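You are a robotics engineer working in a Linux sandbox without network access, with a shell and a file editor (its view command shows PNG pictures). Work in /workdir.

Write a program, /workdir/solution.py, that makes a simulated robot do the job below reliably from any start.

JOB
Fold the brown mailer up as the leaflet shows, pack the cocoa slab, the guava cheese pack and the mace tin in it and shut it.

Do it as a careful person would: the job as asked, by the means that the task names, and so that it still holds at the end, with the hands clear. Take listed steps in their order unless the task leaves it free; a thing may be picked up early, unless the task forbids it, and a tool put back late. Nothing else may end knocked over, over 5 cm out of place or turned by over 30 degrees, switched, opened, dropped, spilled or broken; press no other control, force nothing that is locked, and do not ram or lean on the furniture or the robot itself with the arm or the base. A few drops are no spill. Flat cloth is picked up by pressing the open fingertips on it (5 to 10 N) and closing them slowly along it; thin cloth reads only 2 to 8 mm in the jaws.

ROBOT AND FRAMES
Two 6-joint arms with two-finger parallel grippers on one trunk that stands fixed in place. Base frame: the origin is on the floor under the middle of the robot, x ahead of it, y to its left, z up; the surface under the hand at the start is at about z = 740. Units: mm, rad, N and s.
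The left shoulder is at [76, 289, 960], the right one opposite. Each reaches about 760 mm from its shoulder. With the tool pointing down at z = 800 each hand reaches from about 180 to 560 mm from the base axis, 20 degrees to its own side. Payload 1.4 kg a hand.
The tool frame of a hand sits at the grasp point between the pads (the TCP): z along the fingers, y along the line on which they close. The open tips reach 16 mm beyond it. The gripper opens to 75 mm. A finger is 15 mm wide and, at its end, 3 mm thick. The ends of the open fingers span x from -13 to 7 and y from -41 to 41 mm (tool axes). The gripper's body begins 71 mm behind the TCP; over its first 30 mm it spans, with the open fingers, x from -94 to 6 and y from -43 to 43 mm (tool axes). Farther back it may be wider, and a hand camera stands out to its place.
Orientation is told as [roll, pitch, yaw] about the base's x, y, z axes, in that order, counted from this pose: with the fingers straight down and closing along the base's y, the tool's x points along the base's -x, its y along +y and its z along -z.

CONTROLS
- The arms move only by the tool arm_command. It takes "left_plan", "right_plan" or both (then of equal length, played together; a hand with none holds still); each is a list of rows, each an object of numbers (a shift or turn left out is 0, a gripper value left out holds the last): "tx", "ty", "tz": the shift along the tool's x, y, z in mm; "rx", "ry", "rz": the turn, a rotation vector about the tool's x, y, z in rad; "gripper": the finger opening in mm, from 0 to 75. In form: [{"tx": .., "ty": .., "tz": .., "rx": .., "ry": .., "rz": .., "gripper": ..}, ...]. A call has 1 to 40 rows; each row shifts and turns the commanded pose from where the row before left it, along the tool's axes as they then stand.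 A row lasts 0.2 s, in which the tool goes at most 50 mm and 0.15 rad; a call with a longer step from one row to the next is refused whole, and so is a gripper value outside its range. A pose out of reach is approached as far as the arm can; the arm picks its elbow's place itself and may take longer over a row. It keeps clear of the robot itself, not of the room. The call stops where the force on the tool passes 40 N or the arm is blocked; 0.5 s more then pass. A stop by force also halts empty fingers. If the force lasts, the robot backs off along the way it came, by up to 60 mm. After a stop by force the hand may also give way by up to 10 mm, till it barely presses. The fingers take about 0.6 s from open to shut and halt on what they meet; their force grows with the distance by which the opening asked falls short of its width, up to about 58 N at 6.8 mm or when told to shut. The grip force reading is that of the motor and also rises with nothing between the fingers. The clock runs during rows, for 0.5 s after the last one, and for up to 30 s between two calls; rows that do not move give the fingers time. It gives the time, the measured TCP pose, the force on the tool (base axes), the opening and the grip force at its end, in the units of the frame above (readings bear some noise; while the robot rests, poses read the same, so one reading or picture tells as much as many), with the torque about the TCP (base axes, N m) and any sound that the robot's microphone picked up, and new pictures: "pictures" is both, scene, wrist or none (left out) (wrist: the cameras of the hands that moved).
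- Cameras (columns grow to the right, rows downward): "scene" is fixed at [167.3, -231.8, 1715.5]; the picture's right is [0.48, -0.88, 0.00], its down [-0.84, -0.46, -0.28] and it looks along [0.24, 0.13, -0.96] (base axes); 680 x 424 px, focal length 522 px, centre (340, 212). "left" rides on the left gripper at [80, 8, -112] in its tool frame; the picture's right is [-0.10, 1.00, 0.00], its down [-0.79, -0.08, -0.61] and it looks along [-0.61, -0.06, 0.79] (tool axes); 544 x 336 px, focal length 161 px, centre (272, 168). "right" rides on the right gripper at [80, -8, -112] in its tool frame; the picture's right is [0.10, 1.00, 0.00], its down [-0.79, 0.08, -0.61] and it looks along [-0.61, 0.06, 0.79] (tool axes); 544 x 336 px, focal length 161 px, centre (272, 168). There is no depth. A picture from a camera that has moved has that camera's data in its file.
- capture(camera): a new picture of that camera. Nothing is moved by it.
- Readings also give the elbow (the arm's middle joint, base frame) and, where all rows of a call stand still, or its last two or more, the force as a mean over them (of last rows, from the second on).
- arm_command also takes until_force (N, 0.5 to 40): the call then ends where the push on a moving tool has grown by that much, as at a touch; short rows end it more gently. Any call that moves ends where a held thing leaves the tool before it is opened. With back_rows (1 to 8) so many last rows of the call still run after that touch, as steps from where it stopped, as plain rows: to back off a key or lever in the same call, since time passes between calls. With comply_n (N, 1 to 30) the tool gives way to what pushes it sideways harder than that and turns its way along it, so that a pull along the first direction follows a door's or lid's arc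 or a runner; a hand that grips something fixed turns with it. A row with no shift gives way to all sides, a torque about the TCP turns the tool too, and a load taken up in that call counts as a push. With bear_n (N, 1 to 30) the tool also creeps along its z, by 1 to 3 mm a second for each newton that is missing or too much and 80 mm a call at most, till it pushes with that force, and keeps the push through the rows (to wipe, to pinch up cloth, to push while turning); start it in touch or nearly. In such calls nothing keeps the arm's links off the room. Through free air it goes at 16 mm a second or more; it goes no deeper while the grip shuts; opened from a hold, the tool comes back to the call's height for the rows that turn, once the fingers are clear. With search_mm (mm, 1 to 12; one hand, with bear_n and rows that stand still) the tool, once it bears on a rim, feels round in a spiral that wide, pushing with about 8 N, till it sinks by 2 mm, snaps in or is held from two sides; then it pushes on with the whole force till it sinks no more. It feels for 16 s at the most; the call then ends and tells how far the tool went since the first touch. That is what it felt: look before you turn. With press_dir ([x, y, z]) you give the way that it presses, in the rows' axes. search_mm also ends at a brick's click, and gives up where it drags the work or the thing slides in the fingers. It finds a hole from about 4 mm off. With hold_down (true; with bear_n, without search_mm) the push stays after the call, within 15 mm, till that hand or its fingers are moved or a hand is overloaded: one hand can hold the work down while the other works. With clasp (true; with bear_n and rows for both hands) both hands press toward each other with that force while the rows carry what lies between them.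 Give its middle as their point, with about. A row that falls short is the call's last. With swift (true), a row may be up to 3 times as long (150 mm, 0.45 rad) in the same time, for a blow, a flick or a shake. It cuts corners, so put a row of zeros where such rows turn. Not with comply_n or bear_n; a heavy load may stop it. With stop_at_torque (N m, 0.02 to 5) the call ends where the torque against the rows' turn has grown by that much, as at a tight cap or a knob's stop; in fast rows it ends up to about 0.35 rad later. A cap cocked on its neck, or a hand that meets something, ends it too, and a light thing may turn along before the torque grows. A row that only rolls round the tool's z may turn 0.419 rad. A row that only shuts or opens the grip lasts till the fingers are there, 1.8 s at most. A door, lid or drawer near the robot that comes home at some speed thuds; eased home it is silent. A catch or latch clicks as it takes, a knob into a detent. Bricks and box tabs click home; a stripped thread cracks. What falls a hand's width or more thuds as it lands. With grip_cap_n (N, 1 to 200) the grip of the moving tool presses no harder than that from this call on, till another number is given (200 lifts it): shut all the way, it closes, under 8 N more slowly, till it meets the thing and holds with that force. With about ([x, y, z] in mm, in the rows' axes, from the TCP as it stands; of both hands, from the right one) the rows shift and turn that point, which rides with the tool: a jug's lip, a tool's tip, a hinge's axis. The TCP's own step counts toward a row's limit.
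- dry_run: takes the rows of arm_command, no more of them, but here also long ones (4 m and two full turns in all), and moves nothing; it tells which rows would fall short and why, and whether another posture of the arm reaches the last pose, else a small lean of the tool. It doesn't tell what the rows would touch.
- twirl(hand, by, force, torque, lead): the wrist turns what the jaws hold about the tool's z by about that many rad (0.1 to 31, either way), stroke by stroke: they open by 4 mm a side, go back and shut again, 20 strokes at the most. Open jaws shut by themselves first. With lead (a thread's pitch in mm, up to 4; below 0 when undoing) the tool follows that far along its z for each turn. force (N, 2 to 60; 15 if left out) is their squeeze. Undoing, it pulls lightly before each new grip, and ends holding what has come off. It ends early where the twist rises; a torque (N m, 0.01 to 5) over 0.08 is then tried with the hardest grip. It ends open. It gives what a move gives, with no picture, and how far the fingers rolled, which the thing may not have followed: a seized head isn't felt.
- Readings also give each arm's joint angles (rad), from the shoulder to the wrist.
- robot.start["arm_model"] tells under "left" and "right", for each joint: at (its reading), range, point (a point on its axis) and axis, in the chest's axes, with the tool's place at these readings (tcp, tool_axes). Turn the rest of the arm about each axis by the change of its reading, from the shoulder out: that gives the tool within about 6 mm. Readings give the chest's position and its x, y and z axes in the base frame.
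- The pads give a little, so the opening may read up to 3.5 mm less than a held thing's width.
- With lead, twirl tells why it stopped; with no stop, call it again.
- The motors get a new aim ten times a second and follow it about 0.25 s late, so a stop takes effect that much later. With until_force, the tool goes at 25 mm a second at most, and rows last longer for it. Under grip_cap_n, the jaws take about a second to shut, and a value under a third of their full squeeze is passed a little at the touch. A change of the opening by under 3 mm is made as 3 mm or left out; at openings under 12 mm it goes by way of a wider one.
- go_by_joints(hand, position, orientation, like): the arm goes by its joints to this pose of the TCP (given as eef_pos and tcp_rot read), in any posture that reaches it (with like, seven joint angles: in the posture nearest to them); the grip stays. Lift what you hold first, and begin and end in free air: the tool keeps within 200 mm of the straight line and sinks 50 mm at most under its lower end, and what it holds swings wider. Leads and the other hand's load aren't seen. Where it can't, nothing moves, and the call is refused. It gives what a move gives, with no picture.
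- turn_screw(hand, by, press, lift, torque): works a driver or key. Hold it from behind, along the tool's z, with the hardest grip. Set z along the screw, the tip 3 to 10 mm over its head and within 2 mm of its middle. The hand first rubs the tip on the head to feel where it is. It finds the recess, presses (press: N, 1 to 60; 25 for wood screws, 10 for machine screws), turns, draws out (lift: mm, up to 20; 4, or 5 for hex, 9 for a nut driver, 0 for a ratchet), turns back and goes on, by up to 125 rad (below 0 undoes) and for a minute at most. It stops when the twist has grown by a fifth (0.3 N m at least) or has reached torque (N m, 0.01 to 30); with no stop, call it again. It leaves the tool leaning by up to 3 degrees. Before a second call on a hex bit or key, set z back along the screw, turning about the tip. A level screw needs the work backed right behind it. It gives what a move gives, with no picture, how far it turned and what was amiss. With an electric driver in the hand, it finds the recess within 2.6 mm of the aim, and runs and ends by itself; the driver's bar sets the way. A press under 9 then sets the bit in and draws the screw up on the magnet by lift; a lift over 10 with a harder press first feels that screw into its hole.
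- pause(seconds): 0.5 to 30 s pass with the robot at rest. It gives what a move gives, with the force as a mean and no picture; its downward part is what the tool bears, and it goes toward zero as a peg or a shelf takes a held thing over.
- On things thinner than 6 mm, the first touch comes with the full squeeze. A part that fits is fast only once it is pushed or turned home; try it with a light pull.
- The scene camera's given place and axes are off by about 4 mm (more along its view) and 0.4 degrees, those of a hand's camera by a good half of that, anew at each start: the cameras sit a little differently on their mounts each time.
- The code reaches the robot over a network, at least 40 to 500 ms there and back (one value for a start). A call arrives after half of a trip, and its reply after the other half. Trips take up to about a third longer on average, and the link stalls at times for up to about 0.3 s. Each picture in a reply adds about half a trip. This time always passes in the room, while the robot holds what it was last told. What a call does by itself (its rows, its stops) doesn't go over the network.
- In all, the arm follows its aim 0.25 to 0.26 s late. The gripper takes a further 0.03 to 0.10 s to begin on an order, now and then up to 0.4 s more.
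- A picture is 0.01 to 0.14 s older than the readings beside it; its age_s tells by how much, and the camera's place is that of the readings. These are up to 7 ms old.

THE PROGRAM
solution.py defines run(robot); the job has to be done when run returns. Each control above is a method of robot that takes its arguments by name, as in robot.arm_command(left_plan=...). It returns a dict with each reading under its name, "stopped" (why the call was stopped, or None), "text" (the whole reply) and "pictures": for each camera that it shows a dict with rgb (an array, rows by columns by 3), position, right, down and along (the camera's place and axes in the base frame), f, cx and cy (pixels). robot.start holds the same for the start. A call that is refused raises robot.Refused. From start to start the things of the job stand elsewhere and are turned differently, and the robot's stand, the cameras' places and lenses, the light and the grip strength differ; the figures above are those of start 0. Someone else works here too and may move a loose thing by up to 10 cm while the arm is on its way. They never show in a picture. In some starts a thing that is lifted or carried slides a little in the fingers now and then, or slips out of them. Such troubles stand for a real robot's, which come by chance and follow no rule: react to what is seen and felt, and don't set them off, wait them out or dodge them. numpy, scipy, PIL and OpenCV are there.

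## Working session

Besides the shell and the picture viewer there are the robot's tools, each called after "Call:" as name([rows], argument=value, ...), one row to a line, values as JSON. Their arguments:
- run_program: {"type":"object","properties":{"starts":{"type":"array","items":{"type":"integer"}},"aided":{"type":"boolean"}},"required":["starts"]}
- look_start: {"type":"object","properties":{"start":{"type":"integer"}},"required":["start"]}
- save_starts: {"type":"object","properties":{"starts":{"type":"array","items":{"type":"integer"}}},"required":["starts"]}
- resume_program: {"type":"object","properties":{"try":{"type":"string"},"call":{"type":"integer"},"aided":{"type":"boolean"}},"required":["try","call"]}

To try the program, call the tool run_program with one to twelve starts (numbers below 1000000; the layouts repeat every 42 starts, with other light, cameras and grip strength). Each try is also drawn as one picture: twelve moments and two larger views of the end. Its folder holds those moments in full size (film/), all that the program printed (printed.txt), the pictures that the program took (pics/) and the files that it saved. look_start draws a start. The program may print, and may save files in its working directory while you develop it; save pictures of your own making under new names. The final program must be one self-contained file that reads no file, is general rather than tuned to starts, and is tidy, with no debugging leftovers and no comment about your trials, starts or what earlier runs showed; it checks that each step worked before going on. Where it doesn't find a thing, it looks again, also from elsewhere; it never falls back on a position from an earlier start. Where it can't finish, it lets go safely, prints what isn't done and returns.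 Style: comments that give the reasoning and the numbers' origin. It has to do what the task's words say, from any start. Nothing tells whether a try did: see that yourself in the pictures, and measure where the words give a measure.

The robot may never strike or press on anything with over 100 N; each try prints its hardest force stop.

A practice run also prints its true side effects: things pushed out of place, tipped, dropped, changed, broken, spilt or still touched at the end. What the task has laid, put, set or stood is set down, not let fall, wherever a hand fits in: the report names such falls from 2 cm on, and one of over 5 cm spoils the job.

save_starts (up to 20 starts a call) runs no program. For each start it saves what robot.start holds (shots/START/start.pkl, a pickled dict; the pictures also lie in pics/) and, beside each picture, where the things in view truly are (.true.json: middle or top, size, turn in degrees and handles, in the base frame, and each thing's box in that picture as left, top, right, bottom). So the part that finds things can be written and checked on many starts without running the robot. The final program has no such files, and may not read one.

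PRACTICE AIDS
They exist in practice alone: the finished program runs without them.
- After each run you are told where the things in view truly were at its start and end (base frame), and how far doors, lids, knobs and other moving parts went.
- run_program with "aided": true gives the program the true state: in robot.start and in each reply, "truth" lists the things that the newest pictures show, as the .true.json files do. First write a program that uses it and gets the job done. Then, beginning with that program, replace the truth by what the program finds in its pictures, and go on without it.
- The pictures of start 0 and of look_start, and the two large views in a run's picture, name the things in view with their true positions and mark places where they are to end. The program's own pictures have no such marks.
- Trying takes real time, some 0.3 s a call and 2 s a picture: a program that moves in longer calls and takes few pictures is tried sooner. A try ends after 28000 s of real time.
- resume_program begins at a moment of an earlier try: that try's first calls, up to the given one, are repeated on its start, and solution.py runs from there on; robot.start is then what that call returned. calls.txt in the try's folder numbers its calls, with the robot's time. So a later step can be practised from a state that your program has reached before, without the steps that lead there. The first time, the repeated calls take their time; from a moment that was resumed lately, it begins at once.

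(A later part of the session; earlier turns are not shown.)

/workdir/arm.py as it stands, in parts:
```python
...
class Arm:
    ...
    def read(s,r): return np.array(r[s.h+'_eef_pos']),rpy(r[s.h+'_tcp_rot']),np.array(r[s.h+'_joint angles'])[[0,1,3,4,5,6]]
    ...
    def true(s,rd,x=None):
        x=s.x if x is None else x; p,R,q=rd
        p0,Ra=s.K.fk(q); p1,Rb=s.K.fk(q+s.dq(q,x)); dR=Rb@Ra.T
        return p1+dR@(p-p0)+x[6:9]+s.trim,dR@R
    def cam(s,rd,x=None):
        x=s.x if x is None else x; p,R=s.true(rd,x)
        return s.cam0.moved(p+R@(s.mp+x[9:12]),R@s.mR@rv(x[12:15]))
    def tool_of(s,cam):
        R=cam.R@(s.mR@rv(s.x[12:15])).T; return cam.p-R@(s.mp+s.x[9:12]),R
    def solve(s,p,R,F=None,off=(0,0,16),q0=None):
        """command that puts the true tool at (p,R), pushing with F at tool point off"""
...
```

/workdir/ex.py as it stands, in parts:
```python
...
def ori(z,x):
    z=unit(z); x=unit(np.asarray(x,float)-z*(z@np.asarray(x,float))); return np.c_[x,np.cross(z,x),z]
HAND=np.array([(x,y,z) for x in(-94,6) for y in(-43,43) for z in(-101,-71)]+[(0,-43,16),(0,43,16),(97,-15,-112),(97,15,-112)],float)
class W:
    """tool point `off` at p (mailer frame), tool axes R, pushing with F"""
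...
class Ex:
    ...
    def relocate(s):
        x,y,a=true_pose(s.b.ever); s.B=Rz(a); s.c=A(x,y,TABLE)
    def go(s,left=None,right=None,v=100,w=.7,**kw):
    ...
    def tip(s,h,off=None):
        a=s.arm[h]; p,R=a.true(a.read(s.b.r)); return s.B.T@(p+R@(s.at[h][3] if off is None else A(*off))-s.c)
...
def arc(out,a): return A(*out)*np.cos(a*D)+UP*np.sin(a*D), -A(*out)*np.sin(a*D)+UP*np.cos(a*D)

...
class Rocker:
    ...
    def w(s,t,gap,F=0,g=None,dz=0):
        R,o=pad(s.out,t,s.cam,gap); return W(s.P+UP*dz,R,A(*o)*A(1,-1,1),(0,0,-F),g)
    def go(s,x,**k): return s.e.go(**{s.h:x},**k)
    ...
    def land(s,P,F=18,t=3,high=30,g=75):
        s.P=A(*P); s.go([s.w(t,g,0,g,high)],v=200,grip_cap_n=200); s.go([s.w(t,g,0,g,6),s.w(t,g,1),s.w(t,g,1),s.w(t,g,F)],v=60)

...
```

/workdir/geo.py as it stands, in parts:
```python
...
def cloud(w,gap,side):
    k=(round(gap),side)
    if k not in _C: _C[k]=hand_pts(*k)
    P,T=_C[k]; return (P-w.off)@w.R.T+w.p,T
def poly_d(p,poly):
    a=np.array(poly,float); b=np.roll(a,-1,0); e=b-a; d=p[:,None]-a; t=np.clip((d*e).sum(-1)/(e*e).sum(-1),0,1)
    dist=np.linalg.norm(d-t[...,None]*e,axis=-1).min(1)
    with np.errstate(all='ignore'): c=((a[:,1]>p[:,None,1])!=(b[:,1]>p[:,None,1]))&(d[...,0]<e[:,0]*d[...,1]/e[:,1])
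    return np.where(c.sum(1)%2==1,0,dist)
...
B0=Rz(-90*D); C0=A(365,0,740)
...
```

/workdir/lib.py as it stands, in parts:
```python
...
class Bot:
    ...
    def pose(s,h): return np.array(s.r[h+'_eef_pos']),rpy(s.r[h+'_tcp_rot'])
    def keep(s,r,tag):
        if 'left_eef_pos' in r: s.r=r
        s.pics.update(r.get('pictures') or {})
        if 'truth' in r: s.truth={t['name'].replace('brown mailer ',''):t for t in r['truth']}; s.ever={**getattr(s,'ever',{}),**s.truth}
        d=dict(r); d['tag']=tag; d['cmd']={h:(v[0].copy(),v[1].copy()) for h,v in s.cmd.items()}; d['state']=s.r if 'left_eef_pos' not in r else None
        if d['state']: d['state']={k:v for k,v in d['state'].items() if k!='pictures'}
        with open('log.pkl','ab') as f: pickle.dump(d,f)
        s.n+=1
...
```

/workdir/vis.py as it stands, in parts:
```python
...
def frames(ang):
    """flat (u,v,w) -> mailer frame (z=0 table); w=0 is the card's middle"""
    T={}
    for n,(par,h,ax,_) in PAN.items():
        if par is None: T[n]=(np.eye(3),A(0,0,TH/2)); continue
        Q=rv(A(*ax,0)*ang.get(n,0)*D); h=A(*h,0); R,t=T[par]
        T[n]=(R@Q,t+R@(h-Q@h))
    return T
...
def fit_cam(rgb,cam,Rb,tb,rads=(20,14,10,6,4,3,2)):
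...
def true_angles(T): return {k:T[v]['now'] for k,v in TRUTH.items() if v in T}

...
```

```bash
cd /workdir && cat > solution.py <<'E'
import sys; sys.path.insert(0,'/workdir')
from ex import *
def run(robot):
    e=Ex(robot,34); b=e.b
    e.go(left=W((-190,0,120),ori((.3,0,-1),(-1,-.5,0))),v=200)
    k=Rocker(e,'right',(0,1,0),(1,0,0)); th=0
    def sh(t):
        a=true_angles(b.truth); print(f"{t}: b={a.get('back')} e={a.get('bearR')} g={b.r['right_finger_gap']} f={b.r['right_gripper_force']}",e.tip('right'))
    for cap,t0 in((3,4),(5,4)):
        k.land((100,51.5-6,2.8),high=30,F=12,g=72,t=t0); sh('down')
        k.go([k.w(t0,70,12,0)]*8,grip_cap_n=cap); sh('grip')
        for t in (1,-2,-5,-9,-14,-20,-30,-45):
            k.go([k.w(t,68,12)],w=.3); sh(t)
            if b.r['right_finger_gap']<55: break
        k.go([k.w(t,75,10,75),k.w(3,75,5),k.w(3,75,0,dz=5)],w=.6,grip_cap_n=200,pictures='wrist'); sh('back'); e.relocate()
        if true_angles(b.truth)['back']>8: break
E
```

```text
(no output)
```

Call:
resume_program(try="020_start34", call=6, aided=true)

```text
start 34: the program ran to its end; ended at 35 s after 17 calls; force stops 0; side effects: none; picture: runs/028_start34/film.png
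truly, at the start (base frame, mm): brown mailer middle [341.0, 49.0, 741.0], turned -81.0 degrees; cocoa slab middle [543.0, 255.0, 748.0], turned -61.0 degrees; brown mailer inside top [345.0, 50.0, 743.0], turned -81.0 degrees; guava cheese pack middle [552.0, 411.0, 748.0], turned -31.0 degrees; mace tin middle [595.0, -233.0, 748.0], turned -163.0 degrees; brown mailer right wall top middle [365.0, -101.0, 741.0], turned to -0.0 degrees (shut 90.0, open 0.0); brown mailer right outer wall middle [359.0, -65.0, 741.0], turned to -0.0 degrees (shut 90.0, open 0.0); brown mailer right front ear middle [276.0, -65.0, 741.0], turned to -0.0 degrees (shut 90.0, open 0.0); brown mailer right inner wall middle [370.0, -135.0, 741.0], turned to -0.0 degrees (shut 90.0, open 0.0); brown mailer right back ear middle [439.0, -39.0, 741.0], turned to 0.0 degrees (shut 90.0, open 0.0); brown mailer front wall middle [259.0, 36.0, 741.0], turned to 0.0 degrees (shut 90.0, open 0.0); brown mailer left inner wall middle [313.0, 234.0, 741.0], turned to -0.0 degrees (shut 90.0, open 0.0); brown mailer left wall top middle [318.0, 199.0, 741.0], turned to -0.0 degrees (shut 90.0, open 0.0); brown mailer left outer wall middle [324.0, 164.0, 741.0], turned to -0.0 degrees (shut 90.0, open 0.0); brown mailer back wall middle [425.0, 62.0, 741.0], turned to -0.0 degrees (shut 90.0, open 0.0); brown mailer left front ear middle [244.0, 138.0, 741.0], turned to -0.0 degrees (shut 90.0, open 0.0)
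truly, at the end (base frame, mm): brown mailer middle [364.0, 11.0, 741.0], turned -87.0 degrees; cocoa slab middle [543.0, 255.0, 748.0], turned -61.0 degrees; brown mailer inside top [368.0, 11.0, 743.0], turned -87.0 degrees; guava cheese pack middle [552.0, 411.0, 748.0], turned -31.0 degrees; mace tin middle [595.0, -233.0, 748.0], turned -163.0 degrees; brown mailer right back ear middle [451.0, -87.0, 742.0], turned to -0.0 degrees (shut 90.0, open 0.0); brown mailer right lid wing middle [534.0, -77.0, 742.0], turned to -0.0 degrees (shut 90.0, open 0.0); brown mailer right outer wall middle [369.0, -105.0, 742.0], turned to 0.0 degrees (shut 90.0, open 0.0); brown mailer back wall middle [448.0, 15.0, 742.0], turned to 0.0 degrees (shut 90.0, open 0.0); brown mailer right wall top middle [371.0, -141.0, 742.0], turned to 0.2 degrees (shut 90.0, open 0.0); brown mailer right inner wall middle [373.0, -175.0, 742.0], turned to -0.0 degrees (shut 90.0, open 0.0); brown mailer lid middle [530.0, 19.0, 742.0], turned to -0.0 degrees (shut 90.0, open 0.0); brown mailer left inner wall middle [355.0, 198.0, 742.0], turned to -0.0 degrees (shut 90.0, open 0.0); brown mailer left wall top middle [357.0, 163.0, 742.0], turned to 0.1 degrees (shut 90.0, open 0.0); brown mailer left outer wall middle [358.0, 127.0, 741.0], turned to -0.0 degrees (shut 90.0, open 0.0); brown mailer right front ear middle [286.0, -95.0, 742.0], turned to 0.0 degrees (shut 90.0, open 0.0)
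truly, parts that move: brown mailer right wall top turns from 90 (shut) to 0 (open) degrees: -0 at the start, -0 to 0.2 on the way, 0.2 at the end; brown mailer right outer wall turns from 90 (shut) to 0 (open) degrees: -0 at the start, -0 to -0 on the way, 0 at the end; brown mailer right front ear turns from 90 (shut) to 0 (open) degrees: -0 at the start, -0 to -0 on the way, 0 at the end; brown mailer right inner wall turns from 90 (shut) to 0 (open) degrees: -0 at the start, -0 to -0 on the way, -0 at the end; brown mailer right back ear turns from 90 (shut) to 0 (open) degrees: 0 at the start, -0.5 to 1.6 on the way, -0 at the end; brown mailer front wall turns from 90 (shut) to 0 (open) degrees: 0 at the start, 0 to 0 on the way, 0 at the end; brown mailer left inner wall turns from 90 (shut) to 0 (open) degrees: -0 at the start, -0 to -0 on the way, -0 at the end; brown mailer left wall top turns from 90 (shut) to 0 (open) degrees: -0 at the start, -0 to 0.1 on the way, 0.1 at the end
down: b=-0.0 e=0.0 g=71.7 f=0.0 [99.8 47.8  1.1]
grip: b=0.0 e=-0.0 g=57.3 f=3.2 [98.9 50.9  0.5]
1: b=2.4 e=-0.2 g=57.1 f=3.0 [97.7 51.   0.6]
-2: b=5.3 e=-0.5 g=57.3 f=3.1 [97.7 50.3  0.6]
-5: b=0.0 e=-0.0 g=47.0 f=0.0 [97.6 47.2 -0.1]
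back: b=-0.0 e=0.0 g=75.0 f=0.0 [101.1  47.6  10.2]
down: b=-0.0 e=0.0 g=71.7 f=0.1 [99.3 47.2  2.2]
grip: b=0.0 e=0.0 g=60.2 f=3.6 [99.1 50.7  0.5]
1: b=2.0 e=1.6 g=57.4 f=19.1 [96.4 50.2  0.6]
-2: b=4.9 e=1.6 g=57.9 f=6.4 [97.8 50.6  0.7]
-5: b=7.7 e=1.6 g=57.9 f=5.3 [96.6 49.8  0.4]
-9: b=11.4 e=1.5 g=57.9 f=5.9 [97.7 50.3  0.4]
RESYNC  right stopped in row 2 (right hand): the held thing left the tool; the commanded pose is now the measured one []
-14: b=0.4 e=0.9 g=41.8 f=0.2 [99.5 47.7  0.6]
back: b=0.0 e=-0.0 g=74.9 f=0.0 [98.6 45.9 10.2]
```

```bash
cd /workdir && cat >> ex.py <<'E'

def see(e,h,tag=''):
    """true tool pose in the mailer frame from the flat outline"""
    pic=e.b.cap(h); a=e.arm[h]; c,info=fit_cam(pic['rgb'],a.cam(a.read(e.b.r)),e.B,e.c,rads=(8,6,4,3,2)); p,R=a.tool_of(c)
    p,R=e.B.T@(p-e.c),e.B.T@R; g=e.b.r[h+'_finger_gap']; an=true_angles(e.b.truth)
    pm,Rm=a.true(a.read(e.b.r))
    print(tag,p+R@A(0,g/2,16),p+R@A(0,-g/2,16),'g',g,e.b.r[h+'_gripper_force'],'err',p-e.B.T@(pm-e.c),lg(R@(e.B.T@Rm).T)/D,len(info['r']),{k:v for k,v in an.items() if abs(v)>.4})
    return p,R
E
cat > solution.py <<'E'
import sys; sys.path.insert(0,'/workdir')
from ex import *
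def run(robot):
    e=Ex(robot,34); b=e.b
    e.go(left=W((-190,0,120),ori((.3,0,-1),(-1,-.5,0))),v=200)
    k=Rocker(e,'right',(0,1,0),(1,0,0)); th=0
    for cap,t0 in((5,2),):
        k.land((100,51.5-7,2.8),high=30,F=1,g=72,t=t0); see(e,'right','touch')
        k.go([k.w(t0,72,12)]); see(e,'right','down')
        k.go([k.w(t0,70,12,0)]*8,grip_cap_n=cap); see(e,'right','grip')
        for t in (-2,-6,-10,-20):
            k.go([k.w(t,68,12)],w=.3); see(e,'right',t)
            if b.r['right_finger_gap']<55: break
        k.go([k.w(t,75,10,75),k.w(3,75,5),k.w(3,75,0,dz=30)],w=.6,grip_cap_n=200,pictures='wrist'); e.relocate()
    k=Rocker(e,'right',(1,0,0),(0,-1,0))
    for cap,t0 in((5,2),):
        k.land((149,-25,2.8),high=30,F=1,g=75,t=t0); see(e,'right','touch')
        k.go([k.w(t0,75,12)]); see(e,'right','down')
        k.go([k.w(t0,73,12,0)]*8,grip_cap_n=cap); see(e,'right','grip')
        for t in (-2,-6,-10,-20,-35):
            k.go([k.w(t,70,12)],w=.3); see(e,'right',t)
            if b.r['right_finger_gap']<55: break
E
```

```text
(no output)
```

Call:
resume_program(try="020_start34", call=6, aided=true)

```text
start 34: the program ran to its end; ended at 40 s after 30 calls; force stops 0; side effects: spice mailer right inner is still touched; picture: runs/029_start34/film.png
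truly, at the start (base frame, mm): brown mailer middle [341.0, 49.0, 741.0], turned -81.0 degrees; cocoa slab middle [543.0, 255.0, 748.0], turned -61.0 degrees; brown mailer inside top [345.0, 50.0, 743.0], turned -81.0 degrees; guava cheese pack middle [552.0, 411.0, 748.0], turned -31.0 degrees; mace tin middle [595.0, -233.0, 748.0], turned -163.0 degrees; brown mailer right wall top middle [365.0, -101.0, 741.0], turned to -0.0 degrees (shut 90.0, open 0.0); brown mailer right outer wall middle [359.0, -65.0, 741.0], turned to -0.0 degrees (shut 90.0, open 0.0); brown mailer right front ear middle [276.0, -65.0, 741.0], turned to -0.0 degrees (shut 90.0, open 0.0); brown mailer right inner wall middle [370.0, -135.0, 741.0], turned to -0.0 degrees (shut 90.0, open 0.0); brown mailer right back ear middle [439.0, -39.0, 741.0], turned to 0.0 degrees (shut 90.0, open 0.0); brown mailer front wall middle [259.0, 36.0, 741.0], turned to 0.0 degrees (shut 90.0, open 0.0); brown mailer left inner wall middle [313.0, 234.0, 741.0], turned to -0.0 degrees (shut 90.0, open 0.0); brown mailer left wall top middle [318.0, 199.0, 741.0], turned to -0.0 degrees (shut 90.0, open 0.0); brown mailer left outer wall middle [324.0, 164.0, 741.0], turned to -0.0 degrees (shut 90.0, open 0.0); brown mailer back wall middle [425.0, 62.0, 741.0], turned to -0.0 degrees (shut 90.0, open 0.0); brown mailer left front ear middle [244.0, 138.0, 741.0], turned to -0.0 degrees (shut 90.0, open 0.0)
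truly, at the end (base frame, mm): brown mailer middle [365.0, 8.0, 742.0], turned -86.0 degrees; cocoa slab middle [543.0, 255.0, 748.0], turned -61.0 degrees; brown mailer inside top [369.0, 8.0, 743.0], turned -86.0 degrees; guava cheese pack middle [552.0, 411.0, 748.0], turned -31.0 degrees; mace tin middle [595.0, -233.0, 748.0], turned -163.0 degrees; brown mailer right inner wall middle [378.0, -178.0, 742.0], turned to 0.2 degrees (shut 90.0, open 0.0); brown mailer right wall top middle [375.0, -144.0, 741.0], turned to 0.1 degrees (shut 90.0, open 0.0); brown mailer right outer wall middle [373.0, -108.0, 741.0], turned to -0.0 degrees (shut 90.0, open 0.0); brown mailer right front ear middle [289.0, -100.0, 742.0], turned to 0.0 degrees (shut 90.0, open 0.0); brown mailer right back ear middle [454.0, -89.0, 742.0], turned to 0.4 degrees (shut 90.0, open 0.0); brown mailer left inner wall middle [351.0, 194.0, 742.0], turned to -0.0 degrees (shut 90.0, open 0.0); brown mailer left wall top middle [354.0, 159.0, 742.0], turned to 0.1 degrees (shut 90.0, open 0.0); brown mailer left outer wall middle [356.0, 124.0, 742.0], turned to 0.0 degrees (shut 90.0, open 0.0); brown mailer left back ear middle [440.0, 116.0, 742.0], turned to 0.0 degrees (shut 90.0, open 0.0); brown mailer front wall middle [281.0, 2.0, 742.0], turned to 0.1 degrees (shut 90.0, open 0.0); brown mailer left front ear middle [275.0, 104.0, 742.0], turned to 0.0 degrees (shut 90.0, open 0.0)
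truly, parts that move: brown mailer right wall top turns from 90 (shut) to 0 (open) degrees: -0 at the start, -0 to 6.5 on the way, 0.1 at the end; brown mailer right outer wall turns from 90 (shut) to 0 (open) degrees: -0 at the start, -0 to -0 on the way, -0 at the end; brown mailer right front ear turns from 90 (shut) to 0 (open) degrees: -0 at the start, -0 to -0 on the way, 0 at the end; brown mailer right inner wall turns from 90 (shut) to 0 (open) degrees: -0 at the start, -0 to 6.4 on the way, 0.2 at the end; brown mailer right back ear turns from 90 (shut) to 0 (open) degrees: 0 at the start, 0 to 5.7 on the way, 0.4 at the end; brown mailer front wall turns from 90 (shut) to 0 (open) degrees: 0 at the start, 0 to 0.1 on the way, 0.1 at the end; brown mailer left inner wall turns from 90 (shut) to 0 (open) degrees: -0 at the start, -0 to -0 on the way, -0 at the end; brown mailer left wall top turns from 90 (shut) to 0 (open) degrees: -0 at the start, -0 to 0.1 on the way, 0.1 at the end
touch [99.7 44.6  4.1] [100.2 116.5   1.2] g 72.0 0.0 err [-0.4  0.3  1. ] [-0.   0.  -0.1] 151 {}
down [99.6 44.6  3.6] [100.1 116.7   0.9] g 72.2 0.1 err [0.4 0.  3.3] [ 0.1 -0.2 -0.2] 151 {}
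grip [99.5 46.8  3.2] [ 99.9 112.7   0.7] g 65.9 3.7 err [ 0.4 -0.   2.4] [-0.1 -0.4 -0.1] 155 {}
-2 [99.  45.2 -2. ] [ 99.3 111.1  -1.8] g 65.9 2.7 err [ 0.3 -0.6 -4. ] [-1.8 -0.5 -0.3] 132 {'back': 3.9, 'bearR': 4.1}
-6 [100.8  51.2   0.6] [101.3 112.1   6.1] g 61.1 3.3 err [ 2.6  2.7 -1. ] [-1.  -0.2 -0.5] 106 {'back': 6.9, 'bearR': 5.7}
-10 [99.9 51.7  3.9] [100.3  82.3   8.6] g 31.0 0.1 err [ 0.6 -2.7  3. ] [-0.1 -0.3 -1. ] 177 {}
touch [148.  -23.7   7.9] [222.7 -22.8   5.2] g 74.7 0.1 err [-1.3  1.   4.2] [-0.1 -0.   0.4] 145 {}
down [149.3 -24.6   5.3] [223.9 -24.    3. ] g 74.7 0.1 err [-1.8  1.2  4.9] [-0.1  0.3  0.5] 148 {}
grip [149.9 -24.7   5.5] [218.8 -24.1   3.1] g 69.0 6.4 err [-2.2  1.2  5.1] [0.  0.2 0.2] 136 {}
-2 [149.3 -25.    4.6] [218.3 -24.7   6.8] g 69.0 5.6 err [-2.3  0.9  4.3] [0.1 0.4 0. ] 127 {'topR': 2.3, 'innerR': 2.1}
-6 [149.1 -25.1   4.7] [217.5 -24.8  11.3] g 68.8 5.3 err [-1.6  0.8  3.9] [ 0.   0.2 -0.1] 116 {'topR': 4.3, 'innerR': 4.1}
-10 [149.3 -24.8   6.3] [216.8 -24.4  18.3] g 68.6 4.3 err [-1.5  0.9  5.6] [-0.1 -0.1  0. ] 108 {'topR': 6.5, 'innerR': 6.4}
-20 [152.3 -24.5   5.8] [203.1 -24.7  24.4] g 54.1 0.0 err [-3.5 -0.2  3.9] [-0.  -0.1 -0. ] 115 {}
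```

```bash
cd /workdir && cat > solution.py <<'E'
import sys; sys.path.insert(0,'/workdir')
from ex import *
def run(robot):
    e=Ex(robot,34); b=e.b
    e.go(left=W((-190,0,120),ori((.3,0,-1),(-1,-.5,0))),v=200)
    k=Rocker(e,'right',(1,0,0),(0,-1,0)); t0=2.5
    def an(): a=true_angles(b.truth); return f"{a.get('topR',0)+a.get('innerR',0):.1f}/{b.r['right_finger_gap']}/{b.r['right_gripper_force']}"
    for cap in (4,9,15,25,9,15,4):
        k.land((149,-25,2.8),high=10,F=14,g=75,t=t0)
        k.go([k.w(t0,73,14,0)]*4,grip_cap_n=cap); o=[an()]
        k.go([k.w(-13,68,14)],w=.5); o.append(an())
        for i in range(5):
            if b.r['right_finger_gap']<55: break
            b.keep(robot.pause(seconds=.6),''); o.append(an())
        print(cap,*o)
        k.go([k.w(-5,75,10,75),k.w(3,75,5),k.w(3,75,0,dz=10)],w=.6,grip_cap_n=200,pictures='wrist'); e.relocate()
E
```

```text
(no output)
```

Call:
resume_program(try="020_start34", call=6, aided=true)

```text
start 34: the program ran to its end; ended at 103 s after 66 calls; force stops 0; side effects: none; picture: runs/030_start34/film.png
truly, at the start (base frame, mm): brown mailer middle [341.0, 49.0, 741.0], turned -81.0 degrees; cocoa slab middle [543.0, 255.0, 748.0], turned -61.0 degrees; brown mailer inside top [345.0, 50.0, 743.0], turned -81.0 degrees; guava cheese pack middle [552.0, 411.0, 748.0], turned -31.0 degrees; mace tin middle [595.0, -233.0, 748.0], turned -163.0 degrees; brown mailer right wall top middle [365.0, -101.0, 741.0], turned to -0.0 degrees (shut 90.0, open 0.0); brown mailer right outer wall middle [359.0, -65.0, 741.0], turned to -0.0 degrees (shut 90.0, open 0.0); brown mailer right front ear middle [276.0, -65.0, 741.0], turned to -0.0 degrees (shut 90.0, open 0.0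); brown mailer right inner wall middle [370.0, -135.0, 741.0], turned to -0.0 degrees (shut 90.0, open 0.0); brown mailer right back ear middle [439.0, -39.0, 741.0], turned to 0.0 degrees (shut 90.0, open 0.0); brown mailer front wall middle [259.0, 36.0, 741.0], turned to 0.0 degrees (shut 90.0, open 0.0); brown mailer left inner wall middle [313.0, 234.0, 741.0], turned to -0.0 degrees (shut 90.0, open 0.0); brown mailer left wall top middle [318.0, 199.0, 741.0], turned to -0.0 degrees (shut 90.0, open 0.0); brown mailer left outer wall middle [324.0, 164.0, 741.0], turned to -0.0 degrees (shut 90.0, open 0.0); brown mailer back wall middle [425.0, 62.0, 741.0], turned to -0.0 degrees (shut 90.0, open 0.0); brown mailer left front ear middle [244.0, 138.0, 741.0], turned to -0.0 degrees (shut 90.0, open 0.0)
truly, at the end (base frame, mm): brown mailer middle [363.0, 15.0, 742.0], turned -88.0 degrees; cocoa slab middle [543.0, 255.0, 748.0], turned -61.0 degrees; brown mailer inside top [367.0, 15.0, 743.0], turned -88.0 degrees; guava cheese pack middle [552.0, 411.0, 748.0], turned -31.0 degrees; mace tin middle [595.0, -233.0, 748.0], turned -163.0 degrees; brown mailer right inner wall middle [371.0, -172.0, 742.0], turned to -0.2 degrees (shut 90.0, open 0.0); brown mailer right wall top middle [370.0, -137.0, 742.0], turned to 0.3 degrees (shut 90.0, open 0.0); brown mailer right outer wall middle [368.0, -101.0, 742.0], turned to -0.0 degrees (shut 90.0, open 0.0); brown mailer right front ear middle [285.0, -92.0, 742.0], turned to 0.0 degrees (shut 90.0, open 0.0); brown mailer left inner wall middle [355.0, 201.0, 742.0], turned to -0.0 degrees (shut 90.0, open 0.0); brown mailer left wall top middle [357.0, 166.0, 742.0], turned to 0.1 degrees (shut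 90.0, open 0.0); brown mailer right back ear middle [450.0, -84.0, 742.0], turned to 0.0 degrees (shut 90.0, open 0.0); brown mailer left outer wall middle [358.0, 130.0, 742.0], turned to 0.0 degrees (shut 90.0, open 0.0); brown mailer left back ear middle [441.0, 121.0, 742.0], turned to 0.0 degrees (shut 90.0, open 0.0); brown mailer left front ear middle [277.0, 113.0, 742.0], turned to 0.0 degrees (shut 90.0, open 0.0); brown mailer front wall middle [280.0, 11.0, 742.0], turned to 0.0 degrees (shut 90.0, open 0.0)
truly, parts that move: brown mailer right wall top turns from 90 (shut) to 0 (open) degrees: -0 at the start, -0.7 to 6.6 on the way, 0.3 at the end; brown mailer right outer wall turns from 90 (shut) to 0 (open) degrees: -0 at the start, -0.1 to -0 on the way, -0 at the end; brown mailer right front ear turns from 90 (shut) to 0 (open) degrees: -0 at the start, -0 to -0 on the way, 0 at the end; brown mailer right inner wall turns from 90 (shut) to 0 (open) degrees: -0 at the start, -0.2 to 12.4 on the way, -0.2 at the end; brown mailer right back ear turns from 90 (shut) to 0 (open) degrees: 0 at the start, 0 to 0 on the way, 0 at the end; brown mailer front wall turns from 90 (shut) to 0 (open) degrees: 0 at the start, 0 to 0 on the way, 0 at the end; brown mailer left inner wall turns from 90 (shut) to 0 (open) degrees: -0 at the start, -0 to -0 on the way, -0 at the end; brown mailer left wall top turns from 90 (shut) to 0 (open) degrees: -0 at the start, -0 to 0.1 on the way, 0.1 at the end
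4 0.2/69.6/2.8 16.8/66.1/3.4 16.8/65.9/2.6 16.8/65.9/3.1 16.8/65.9/2.6 16.8/65.9/2.7 16.8/65.9/3.1
9 0.1/68.5/10.1 17.0/64.8/7.9 17.0/64.8/8.0 17.0/64.6/7.4 17.0/64.6/7.6 17.0/64.6/7.2 17.0/64.6/7.4
15 0.3/66.2/14.0 17.1/65.8/12.3 17.1/65.8/12.1 17.1/65.8/11.7 17.1/65.8/11.4 17.1/65.8/11.6 17.1/65.8/11.7
25 1.4/55.5/7.6 0.1/37.9/0.0
9 0.6/65.6/6.1 16.4/62.6/5.8 16.4/62.6/6.3 16.4/62.6/6.3 16.4/62.4/5.7 16.4/62.4/5.7 16.4/62.4/5.7
15 0.4/66.2/16.0 17.1/65.8/12.9 17.2/65.8/12.9 17.2/65.8/13.3 17.2/65.8/12.6 17.2/65.8/12.5 17.2/65.8/12.7
4 0.5/66.2/6.7 16.8/65.9/5.8 16.8/65.9/5.6 16.8/65.9/4.9 16.7/65.9/5.5 16.7/65.9/4.4 16.7/65.9/4.9
```

```bash
cd /workdir && cat > solution.py <<'E'
import sys; sys.path.insert(0,'/workdir')
from ex import *
def run(robot):
    e=Ex(robot,34); b=e.b; t0=2.5
    def test(k,P,names,caps,g0=75,F=14):
        h=k.h
        def an(): a=true_angles(b.truth); return '+'.join(f"{a.get(n,0):.0f}" for n in names)+f"/{b.r[h+'_finger_gap']:.0f}/{b.r[h+'_gripper_force']:.0f}"
        for cap in caps:
            k.land(P,high=25,F=F,g=g0,t=t0)
            k.go([k.w(t0,g0-2,F,0)]*4,grip_cap_n=cap); o=[an()]
            for t in(-10,-20,-30,-40,-50):
                if b.r[h+'_finger_gap']<55: break
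                k.go([k.w(t,68,F)],w=.5); o.append(an())
            ok=b.r[h+'_finger_gap']>=55
            k.go([k.w(t*.5,68,F),k.w(t*.4,75,10,75),k.w(3,75,5),k.w(3,75,0,dz=25)],w=.6,grip_cap_n=200,pictures='wrist'); e.relocate()
            print(h,cap,*o,'->',an())
            if ok: break
    e.go(left=W((-190,0,120),ori((.3,0,-1),(-1,-.5,0))),v=200)
    test(Rocker(e,'right',(1,0,0),(0,-1,0)),(148,-25,2.8),('topR','innerR'),(7,12,7))
    e.go(right=W((190,0,120),ori((-.3,0,-1),(1,-.5,0))),v=200)
    test(Rocker(e,'left',(-1,0,0),(0,-1,0)),(-148,-25,2.8),('topL','innerL'),(7,12,7))
    e.go(left=W((-190,0,120),ori((.3,0,-1),(-1,-.5,0))),v=200)
    test(Rocker(e,'right',(0,1,0),(1,0,0)),(100,45,2.8),('back','bearR'),(7,12,7),72)
E
```

```text
(no output)
```

Call:
resume_program(try="020_start34", call=6, aided=true)

```text
start 34: the program ran to its end; ended at 94 s after 50 calls; force stops 0; side effects: none; picture: runs/031_start34/film.png
truly, at the start (base frame, mm): brown mailer middle [341.0, 49.0, 741.0], turned -81.0 degrees; cocoa slab middle [543.0, 255.0, 748.0], turned -61.0 degrees; brown mailer inside top [345.0, 50.0, 743.0], turned -81.0 degrees; guava cheese pack middle [552.0, 411.0, 748.0], turned -31.0 degrees; mace tin middle [595.0, -233.0, 748.0], turned -163.0 degrees; brown mailer right wall top middle [365.0, -101.0, 741.0], turned to -0.0 degrees (shut 90.0, open 0.0); brown mailer right outer wall middle [359.0, -65.0, 741.0], turned to -0.0 degrees (shut 90.0, open 0.0); brown mailer right front ear middle [276.0, -65.0, 741.0], turned to -0.0 degrees (shut 90.0, open 0.0); brown mailer right inner wall middle [370.0, -135.0, 741.0], turned to -0.0 degrees (shut 90.0, open 0.0); brown mailer right back ear middle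 [439.0, -39.0, 741.0], turned to 0.0 degrees (shut 90.0, open 0.0); brown mailer front wall middle [259.0, 36.0, 741.0], turned to 0.0 degrees (shut 90.0, open 0.0); brown mailer left inner wall middle [313.0, 234.0, 741.0], turned to -0.0 degrees (shut 90.0, open 0.0); brown mailer left wall top middle [318.0, 199.0, 741.0], turned to -0.0 degrees (shut 90.0, open 0.0); brown mailer left outer wall middle [324.0, 164.0, 741.0], turned to -0.0 degrees (shut 90.0, open 0.0); brown mailer back wall middle [425.0, 62.0, 741.0], turned to -0.0 degrees (shut 90.0, open 0.0); brown mailer left front ear middle [244.0, 138.0, 741.0], turned to -0.0 degrees (shut 90.0, open 0.0)
truly, at the end (base frame, mm): brown mailer middle [368.0, 11.0, 744.0], turned -86.0 degrees; cocoa slab middle [543.0, 255.0, 748.0], turned -61.0 degrees; brown mailer inside top [372.0, 12.0, 745.0], turned -86.0 degrees; guava cheese pack middle [552.0, 411.0, 748.0], turned -31.0 degrees; mace tin middle [595.0, -233.0, 748.0], turned -163.0 degrees; brown mailer right back ear middle [458.0, -85.0, 742.0], turned to -0.0 degrees (shut 90.0, open 0.0); brown mailer right outer wall middle [376.0, -104.0, 744.0], turned to -0.0 degrees (shut 90.0, open 0.0); brown mailer right wall top middle [379.0, -140.0, 744.0], turned to 0.1 degrees (shut 90.0, open 0.0); brown mailer right lid wing middle [541.0, -72.0, 742.0], turned to 0.2 degrees (shut 90.0, open 0.0); brown mailer back wall middle [452.0, 17.0, 742.0], turned to 2.5 degrees (shut 90.0, open 0.0); brown mailer right inner wall middle [382.0, -174.0, 753.0], turned to 17.2 degrees (shut 90.0, open 0.0); brown mailer left inner wall middle [355.0, 196.0, 752.0], turned to 16.8 degrees (shut 90.0, open 0.0); brown mailer left wall top middle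 [357.0, 163.0, 744.0], turned to -1.4 degrees (shut 90.0, open 0.0); brown mailer lid middle [534.0, 23.0, 742.0], turned to -0.2 degrees (shut 90.0, open 0.0); brown mailer left outer wall middle [360.0, 127.0, 744.0], turned to 0.1 degrees (shut 90.0, open 0.0); brown mailer right front ear middle [293.0, -97.0, 747.0], turned to 0.3 degrees (shut 90.0, open 0.0)
truly, parts that move: brown mailer right wall top turns from 90 (shut) to 0 (open) degrees: -0 at the start, -1.3 to 7 on the way, 0.1 at the end; brown mailer right outer wall turns from 90 (shut) to 0 (open) degrees: -0 at the start, -0.1 to 0.1 on the way, -0 at the end; brown mailer right front ear turns from 90 (shut) to 0 (open) degrees: -0 at the start, -0 to 0.3 on the way, 0.3 at the end; brown mailer right inner wall turns from 90 (shut) to 0 (open) degrees: -0 at the start, -0.1 to 52.8 on the way, 17.2 at the end; brown mailer right back ear turns from 90 (shut) to 0 (open) degrees: 0 at the start, 0 to 9.9 on the way, -0 at the end; brown mailer front wall turns from 90 (shut) to 0 (open) degrees: 0 at the start, 0 to 0 on the way, 0 at the end; brown mailer left inner wall turns from 90 (shut) to 0 (open) degrees: -0 at the start, -0 to 52.2 on the way, 16.8 at the end; brown mailer left wall top turns from 90 (shut) to 0 (open) degrees: -0 at the start, -3.1 to 4.5 on the way, -1.4 at the end
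right 7 0+-0/68/6 7+7/68/4 0+0/54/0 -> -0+0/75/0
right 12 0+1/65/7 1+13/59/15 2+22/59/14 2+32/59/15 2+42/59/10 2+53/59/10 -> -1+17/75/0
left 7 0+0/67/6 4+9/64/4 -0+1/53/0 -> -1+1/75/0
RESYNC  left stopped in row 2 (left hand): the held thing left the tool; the commanded pose is now the measured one []
left 12 0+1/68/7 1+13/60/14 3+21/60/14 3+31/60/13 3+42/59/12 2+52/59/9 -> -3+11/0/36
right 7 0+0/66/7 11+0/65/5 1+0/48/0 -> 0+0/75/0
right 12 1+0/66/8 0+0/51/0 -> -0+0/75/0
right 7 0+0/68/8 11+10/67/6 2+-0/53/0 -> 2+-0/75/0
```

```bash
cd /workdir
cat > solution.py <<'E'
import sys; sys.path.insert(0,'/workdir')
from ex import *
def run(robot):
    e=Ex(robot,34); b=e.b
    def test(k,P,names,cap,g0,F,t0,F0=None):
        h=k.h; F0=F0 or F
        def an(): a=true_angles(b.truth); return '+'.join(f"{a.get(n,0):.0f}" for n in names)+f"/{b.r[h+'_finger_gap']:.1f}/{b.r[h+'_gripper_force']:.0f}"
        k.land(P,high=10,F=F0,g=g0,t=t0)
        k.go([k.w(t0,g0-2,F0,0)]*4,grip_cap_n=cap); o=[an()]
        for t in(-3,-10,-22):
            if b.r[h+'_finger_gap']<54: break
            k.go([k.w(t,b.r[h+'_finger_gap'],F)],w=.5); o.append(an())
        k.go([k.w(t*.3,64,F),k.w(0,75,10,75),k.w(3,75,5),k.w(3,75,0,dz=10)],w=.6,grip_cap_n=200,pictures='wrist'); e.relocate()
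        print(P,cap,F,t0,*o,'->',an())
    e.go(left=W((-190,0,120),ori((.3,0,-1),(-1,-.5,0))),v=200)
    k=Rocker(e,'right',(0,1,0),(1,0,0)); N=('back','bearR')
    test(k,(98,50,2.8),N,10,70,14,2.5)
    test(k,(98,45,2.8),N,5,74,25,2)
    test(k,(98,50,2.8),N,8,70,25,2)
    test(k,(98,50,2.8),N,8,70,14,3.5,8)
    test(k,(98,50,2.8),N,14,70,20,2.5)
    test(k,(94,50,2.8),N,10,68,14,2.5)
E
```

```text
(no output)
```

Call:
resume_program(try="020_start34", call=6, aided=true)

```text
start 34: the program ran to its end; ended at 76 s after 39 calls; force stops 0; side effects: none; picture: runs/032_start34/film.png
truly, at the start (base frame, mm): brown mailer middle [341.0, 49.0, 741.0], turned -81.0 degrees; cocoa slab middle [543.0, 255.0, 748.0], turned -61.0 degrees; brown mailer inside top [345.0, 50.0, 743.0], turned -81.0 degrees; guava cheese pack middle [552.0, 411.0, 748.0], turned -31.0 degrees; mace tin middle [595.0, -233.0, 748.0], turned -163.0 degrees; brown mailer right wall top middle [365.0, -101.0, 741.0], turned to -0.0 degrees (shut 90.0, open 0.0); brown mailer right outer wall middle [359.0, -65.0, 741.0], turned to -0.0 degrees (shut 90.0, open 0.0); brown mailer right front ear middle [276.0, -65.0, 741.0], turned to -0.0 degrees (shut 90.0, open 0.0); brown mailer right inner wall middle [370.0, -135.0, 741.0], turned to -0.0 degrees (shut 90.0, open 0.0); brown mailer right back ear middle [439.0, -39.0, 741.0], turned to 0.0 degrees (shut 90.0, open 0.0); brown mailer front wall middle [259.0, 36.0, 741.0], turned to 0.0 degrees (shut 90.0, open 0.0); brown mailer left inner wall middle [313.0, 234.0, 741.0], turned to -0.0 degrees (shut 90.0, open 0.0); brown mailer left wall top middle [318.0, 199.0, 741.0], turned to -0.0 degrees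 (shut 90.0, open 0.0); brown mailer left outer wall middle [324.0, 164.0, 741.0], turned to -0.0 degrees (shut 90.0, open 0.0); brown mailer back wall middle [425.0, 62.0, 741.0], turned to -0.0 degrees (shut 90.0, open 0.0); brown mailer left front ear middle [244.0, 138.0, 741.0], turned to -0.0 degrees (shut 90.0, open 0.0)
truly, at the end (base frame, mm): brown mailer middle [345.0, 15.0, 749.0], turned -87.0 degrees; cocoa slab middle [543.0, 255.0, 748.0], turned -61.0 degrees; brown mailer inside top [350.0, 15.0, 750.0], turned -87.0 degrees; guava cheese pack middle [552.0, 411.0, 748.0], turned -31.0 degrees; mace tin middle [595.0, -233.0, 748.0], turned -163.0 degrees; brown mailer right back ear middle [432.0, -84.0, 742.0], turned to 0.6 degrees (shut 90.0, open 0.0); brown mailer right lid wing middle [515.0, -73.0, 742.0], turned to -0.0 degrees (shut 90.0, open 0.0); brown mailer right outer wall middle [351.0, -101.0, 749.0], turned to 0.0 degrees (shut 90.0, open 0.0); brown mailer back wall middle [429.0, 19.0, 742.0], turned to 7.6 degrees (shut 90.0, open 0.0); brown mailer right wall top middle [352.0, -137.0, 749.0], turned to 0.5 degrees (shut 90.0, open 0.0); brown mailer lid middle [511.0, 23.0, 742.0], turned to 0.2 degrees (shut 90.0, open 0.0); brown mailer right inner wall middle [354.0, -172.0, 749.0], turned to -0.0 degrees (shut 90.0, open 0.0); brown mailer left inner wall middle [337.0, 202.0, 749.0], turned to -0.0 degrees (shut 90.0, open 0.0); brown mailer left wall top middle [338.0, 167.0, 749.0], turned to 0.1 degrees (shut 90.0, open 0.0); brown mailer left outer wall middle [340.0, 131.0, 749.0], turned to -0.0 degrees (shut 90.0, open 0.0); brown mailer right front ear middle [268.0, -91.0, 760.0], turned to 0.1 degrees (shut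 90.0, open 0.0)
truly, parts that move: brown mailer right wall top turns from 90 (shut) to 0 (open) degrees: -0 at the start, -0 to 0.5 on the way, 0.5 at the end; brown mailer right outer wall turns from 90 (shut) to 0 (open) degrees: -0 at the start, -0 to 1 on the way, 0 at the end; brown mailer right front ear turns from 90 (shut) to 0 (open) degrees: -0 at the start, -0 to 0.1 on the way, 0.1 at the end; brown mailer right inner wall turns from 90 (shut) to 0 (open) degrees: -0 at the start, -0 to -0 on the way, -0 at the end; brown mailer right back ear turns from 90 (shut) to 0 (open) degrees: 0 at the start, -0.2 to 8.7 on the way, 0.6 at the end; brown mailer front wall turns from 90 (shut) to 0 (open) degrees: 0 at the start, 0 to 0 on the way, 0 at the end; brown mailer left inner wall turns from 90 (shut) to 0 (open) degrees: -0 at the start, -0 to -0 on the way, -0 at the end; brown mailer left wall top turns from 90 (shut) to 0 (open) degrees: -0 at the start, -0 to 0.1 on the way, 0.1 at the end
(98, 50, 2.8) 10 14 2.5 0+0/61.8/7 6+3/61.8/6 0+1/44.6/0 -> -0+0/75.0/0
(98, 45, 2.8) 5 25 2 0+0/67.5/8 5+3/67.4/8 12+9/67.0/6 2+-0/46.4/0 -> 2+-0/74.7/0
(98, 50, 2.8) 8 25 2 2+-0/62.4/11 7+0/62.2/10 14+4/61.9/9 25+8/61.4/6 -> 6+0/75.0/0
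(98, 50, 2.8) 8 14 3.5 5+-0/44.6/5 -> 5+0/74.9/0
(98, 50, 2.8) 14 20 2.5 4+0/61.3/11 10+0/61.1/11 16+3/61.0/9 5+1/42.6/0 -> 5+0/74.7/0
(94, 50, 2.8) 10 14 2.5 5+0/60.3/7 10+0/57.9/14 17+-0/57.8/14 29+0/57.8/14 -> 8+1/75.0/0
```

```bash
cd /workdir
cat > opt.py <<'E'
from geo import *
from scipy.optimize import minimize
GR={}
for n,v in PAN.items():
    p=np.array(v[3],float); lo=p.min(0)-40; sh=(p.max(0)+40-lo).astype(int)+1
    g=np.stack(np.meshgrid(np.arange(sh[0]),np.arange(sh[1]),indexing='ij'),-1).reshape(-1,2)+lo
    GR[n]=(lo,poly_d(g,p).reshape(sh))
def dists(P,ang,skip=()):
    d=P[:,2].copy(); who=np.full(len(P),-1)
    for k,(n,(R,t)) in enumerate(frames(ang).items()):
        if n in skip: continue
        Q=(P-t)@R; lo,G=GR[n]; ij=np.clip(np.rint(Q[:,:2]-lo).astype(int),0,np.array(G.shape)-1)
        e=np.hypot(G[ij[:,0],ij[:,1]],np.maximum(np.abs(Q[:,2])-1.4,0)); who[e<d]=k; d=np.minimum(d,e)
    return d,who
def score(h,w,gap,ang,c0=C0,skip=(),near=40,other=None,verbose=False):
    side=1 if h=='left' else -1; P,T=cloud(w,gap,side); d,who=dists(P,ang,skip)
    s=np.linalg.norm(P-w.p,axis=1); m=s>10; c=d[m]/np.minimum(1,s[m]/near); i=c.argmin()
    a=ARM[h]; R=B0@w.R; cm,q,e,mg=a.solve(c0+B0@w.p-R@w.off,R,B0@w.F,w.off,q0=a.K.at)
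    HP=HAND@cm[1].T+cm[0]; ko=np.maximum(HP[:,0]-177,HP[:,2]-870).min()
    sc=dict(clear=c[i],joint=mg*100-e*3,keep=ko)
    if other is not None:
        from scipy.spatial import cKDTree
        sc['other']=cKDTree(other).query(P[::3])[0].min()/3
    if verbose: return {k:round(float(v)) for k,v in sc.items()},(NAMES+['table'])[who[m][i]],str(T[m][i])
    return min(sc.values())
def search(f,x0,sig,n=300,seed=0,rounds=5):
    rg=np.random.default_rng(seed); x=np.array(x0,float); sig=np.array(sig,float); best=(f(x),x)
    for r in range(rounds):
        X=x+rg.normal(size=(n,len(x)))*sig; S=np.array([f(y) for y in X]); o=np.argsort(-S)
        if S[o[0]]>best[0]: best=(S[o[0]],X[o[0]])
        x=best[1]; sig=sig*.55; n=max(60,n//2)
    return best
E
cat > tmp/o1.py <<'E'
import sys; sys.path.insert(0,'/workdir')
from opt import *
import time
for th in(30,45,60,90,140):
  ang=dict(back=th,innerR=17,innerL=17)
  d,t=arc((0,1,0),th)
  for name,xx in(('camup',(0,0,1)),('camrobot',(0,-1,0)),('camback',(0,1,0))):
    def mk(x):
        R=rv(x[:3])@ori((-.8,0,-.6),xx); return W(A(np.clip(x[3],20,66),51.5,1.4)+d*np.clip(x[4],45,80 if th<100 else 60)-t*6,R,F=t*3)
    s,x=search(lambda x:score('right',mk(x),0,ang),[0,0,0,60,55],[.4,.4,.4,10,10],n=120,rounds=4); w=mk(x)
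    print(th,name,round(s),'z',w.R[:,2].round(2).tolist(),'x',w.R[:,0].round(2).tolist(),w.p,score('right',w,0,ang,verbose=True))
E
time python3 tmp/o1.py
```

```text
30 camup 0 z [-0.66, -0.11, -0.75] x [-0.74, 0.29, 0.61] [ 64.1 111.2  28.9] ({'clear': 0, 'joint': 3, 'keep': 237}, 'back', 'tip')
30 camrobot 0 z [-0.8, 0.0, -0.6] x [0.0, -1.0, 0.0] [ 60.  102.1  23.7] ({'clear': 0, 'joint': 59, 'keep': 190}, 'back', 'tip')
30 camback 0 z [-0.55, 0.51, -0.66] x [0.79, 0.57, -0.22] [57.8 93.5 18.7] ({'clear': 0, 'joint': 61, 'keep': 143}, 'back', 'tip')
45 camup 0 z [-0.75, -0.17, -0.65] x [-0.62, -0.2, 0.76] [61.  90.8 32.3] ({'clear': 0, 'joint': 62, 'keep': 230}, 'back', 'tip')
45 camrobot 0 z [-0.8, 0.0, -0.6] x [0.0, -1.0, 0.0] [60.  94.6 36. ] ({'clear': 0, 'joint': 60, 'keep': 180}, 'back', 'tip')
45 camback 0 z [-0.55, 0.51, -0.66] x [0.79, 0.57, -0.22] [57.8 87.6 29. ] ({'clear': 0, 'joint': 62, 'keep': 133}, 'back', 'tip')
60 camup 0 z [-0.8, 0.0, -0.6] x [-0.6, 0.0, 0.8] [60.  84.2 46. ] ({'clear': 0, 'joint': 21, 'keep': 218}, 'back', 'tip')
60 camrobot 0 z [-0.8, 0.0, -0.6] x [0.0, -1.0, 0.0] [60.  84.2 46. ] ({'clear': 0, 'joint': 60, 'keep': 167}, 'back', 'tip')
60 camback 0 z [-0.55, 0.51, -0.66] x [0.79, 0.57, -0.22] [57.8 79.2 37.4] ({'clear': 0, 'joint': 63, 'keep': 120}, 'back', 'tip')
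90 camup 10 z [-0.8, -0.39, -0.46] x [-0.4, -0.22, 0.89] [66.  57.5 65.4] ({'clear': 10, 'joint': 20, 'keep': 196}, 'wingR', 'finger')
90 camrobot 8 z [-0.69, -0.4, -0.61] x [0.29, -0.92, 0.27] [50.4 57.5 73.5] ({'clear': 8, 'joint': 9, 'keep': 201}, 'lid', 'tip')
90 camback 0 z [-0.55, 0.51, -0.66] x [0.79, 0.57, -0.22] [57.8 57.5 46.4] ({'clear': 0, 'joint': 56, 'keep': 93}, 'back', 'tip')
140 camup 34 z [-0.03, -0.27, -0.96] x [-0.67, -0.71, 0.22] [57.4 13.4 41.2] ({'clear': 34, 'joint': 34, 'keep': 151}, 'back', 'tip')
140 camrobot 34 z [-0.17, -0.26, -0.95] x [0.36, -0.91, 0.19] [45.1 20.9 34.9] ({'clear': 34, 'joint': 35, 'keep': 144}, 'back', 'tip')
140 camback 33 z [-0.38, -0.44, -0.81] x [0.86, 0.15, -0.49] [66.   9.4 44.6] ({'clear': 33, 'joint': 35, 'keep': 147}, 'lid', 'finger')
real	0m38.391s
user	0m37.656s
sys	0m0.182s
```

```bash
cd /workdir && python3 - <<'E'
s=open('opt.py').read()
s=s.replace("def dists(P,ang,skip=()):","def dists(P,ang,skip=(),sides={},M=None):")
s=s.replace("who[e<d]=k; d=np.minimum(d,e)","""
        if n in sides: e=np.where((G[ij[:,0],ij[:,1]]<2)&M,np.clip(Q[:,2]*sides[n]-1.4,-40,None),e)
        who[e<d]=k; d=np.minimum(d,e)""")
s=s.replace("other=None,verbose=False):","other=None,verbose=False,sides={}):").replace("d,who=dists(P,ang,skip)","d,who=dists(P,ang,skip,sides,np.linalg.norm(P-w.p,axis=1)<100)")
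open('opt.py','w').write(s)
s=open('tmp/o1.py').read()
s=s.replace("for th in(30,45,60,90,140):","S={n:-1 for n in('back','lid','bearR','wingR')}\nfor th in(30,45,60,75):").replace("0,ang)","0,ang,sides=S)").replace("verbose=True","verbose=True,sides=S").replace("n=120,rounds=4","n=160,rounds=6")
open('tmp/o1.py','w').write(s)
E
sed -i 's/0)); $/0))/' opt.py; time python3 tmp/o1.py
```

```text
30 camup -22 z [-0.83, -0.15, -0.54] x [-0.56, 0.19, 0.81] [ 64.2 105.5  25.6] ({'clear': -22, 'joint': 29, 'keep': 245}, 'wingR', 'finger')
30 camrobot -8 z [-0.99, -0.13, -0.05] x [0.14, -0.96, -0.24] [ 66.  116.3  31.9] ({'clear': -8, 'joint': -3, 'keep': 223}, 'table', 'body')
30 camback -31 z [-0.92, -0.33, -0.2] x [-0.37, 0.9, 0.24] [54.  93.5 18.7] ({'clear': -31, 'joint': -23, 'keep': 212}, 'table', 'body')
45 camup -8 z [-0.86, -0.29, -0.41] x [-0.09, -0.72, 0.69] [ 59.5 112.3  53.7] ({'clear': -8, 'joint': -1, 'keep': 257}, 'wingR', 'body')
45 camrobot -7 z [-0.97, -0.2, -0.1] x [0.2, -0.98, -0.0] [66.  87.6 29. ] ({'clear': -7, 'joint': 6, 'keep': 203}, 'back', 'tip')
45 camback -40 z [-0.55, 0.51, -0.66] x [0.79, 0.57, -0.22] [57.8 87.6 29. ] ({'clear': -40, 'joint': 62, 'keep': 133}, 'back', 'finger')
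60 camup -6 z [-0.87, -0.34, -0.35] x [-0.18, -0.45, 0.88] [54.9 96.3 67. ] ({'clear': -6, 'joint': -2, 'keep': 242}, 'lid', 'tip')
60 camrobot -3 z [-0.8, -0.37, -0.48] x [0.06, -0.84, 0.54] [66.  82.9 43.7] ({'clear': -3, 'joint': -2, 'keep': 227}, 'back', 'tip')
60 camback -21 z [-0.88, -0.38, -0.27] x [-0.47, 0.67, 0.57] [61.7 88.4 53.4] ({'clear': -21, 'joint': -1, 'keep': 214}, 'wingR', 'body')
75 camup 2 z [-0.84, -0.39, -0.37] x [-0.26, -0.31, 0.91] [54.4 76.7 72.4] ({'clear': 2, 'joint': 2, 'keep': 219}, 'lid', 'tip')
75 camrobot 2 z [-0.82, -0.37, -0.44] x [0.21, -0.9, 0.37] [66.  70.9 50.8] ({'clear': 2, 'joint': 4, 'keep': 210}, 'back', 'tip')
75 camback -11 z [-0.84, -0.44, -0.32] x [-0.55, 0.69, 0.48] [59.3 74.9 65.5] ({'clear': -11, 'joint': -10, 'keep': 206}, 'wingR', 'body')
real	0m56.238s
user	0m55.333s
sys	0m0.154s
```

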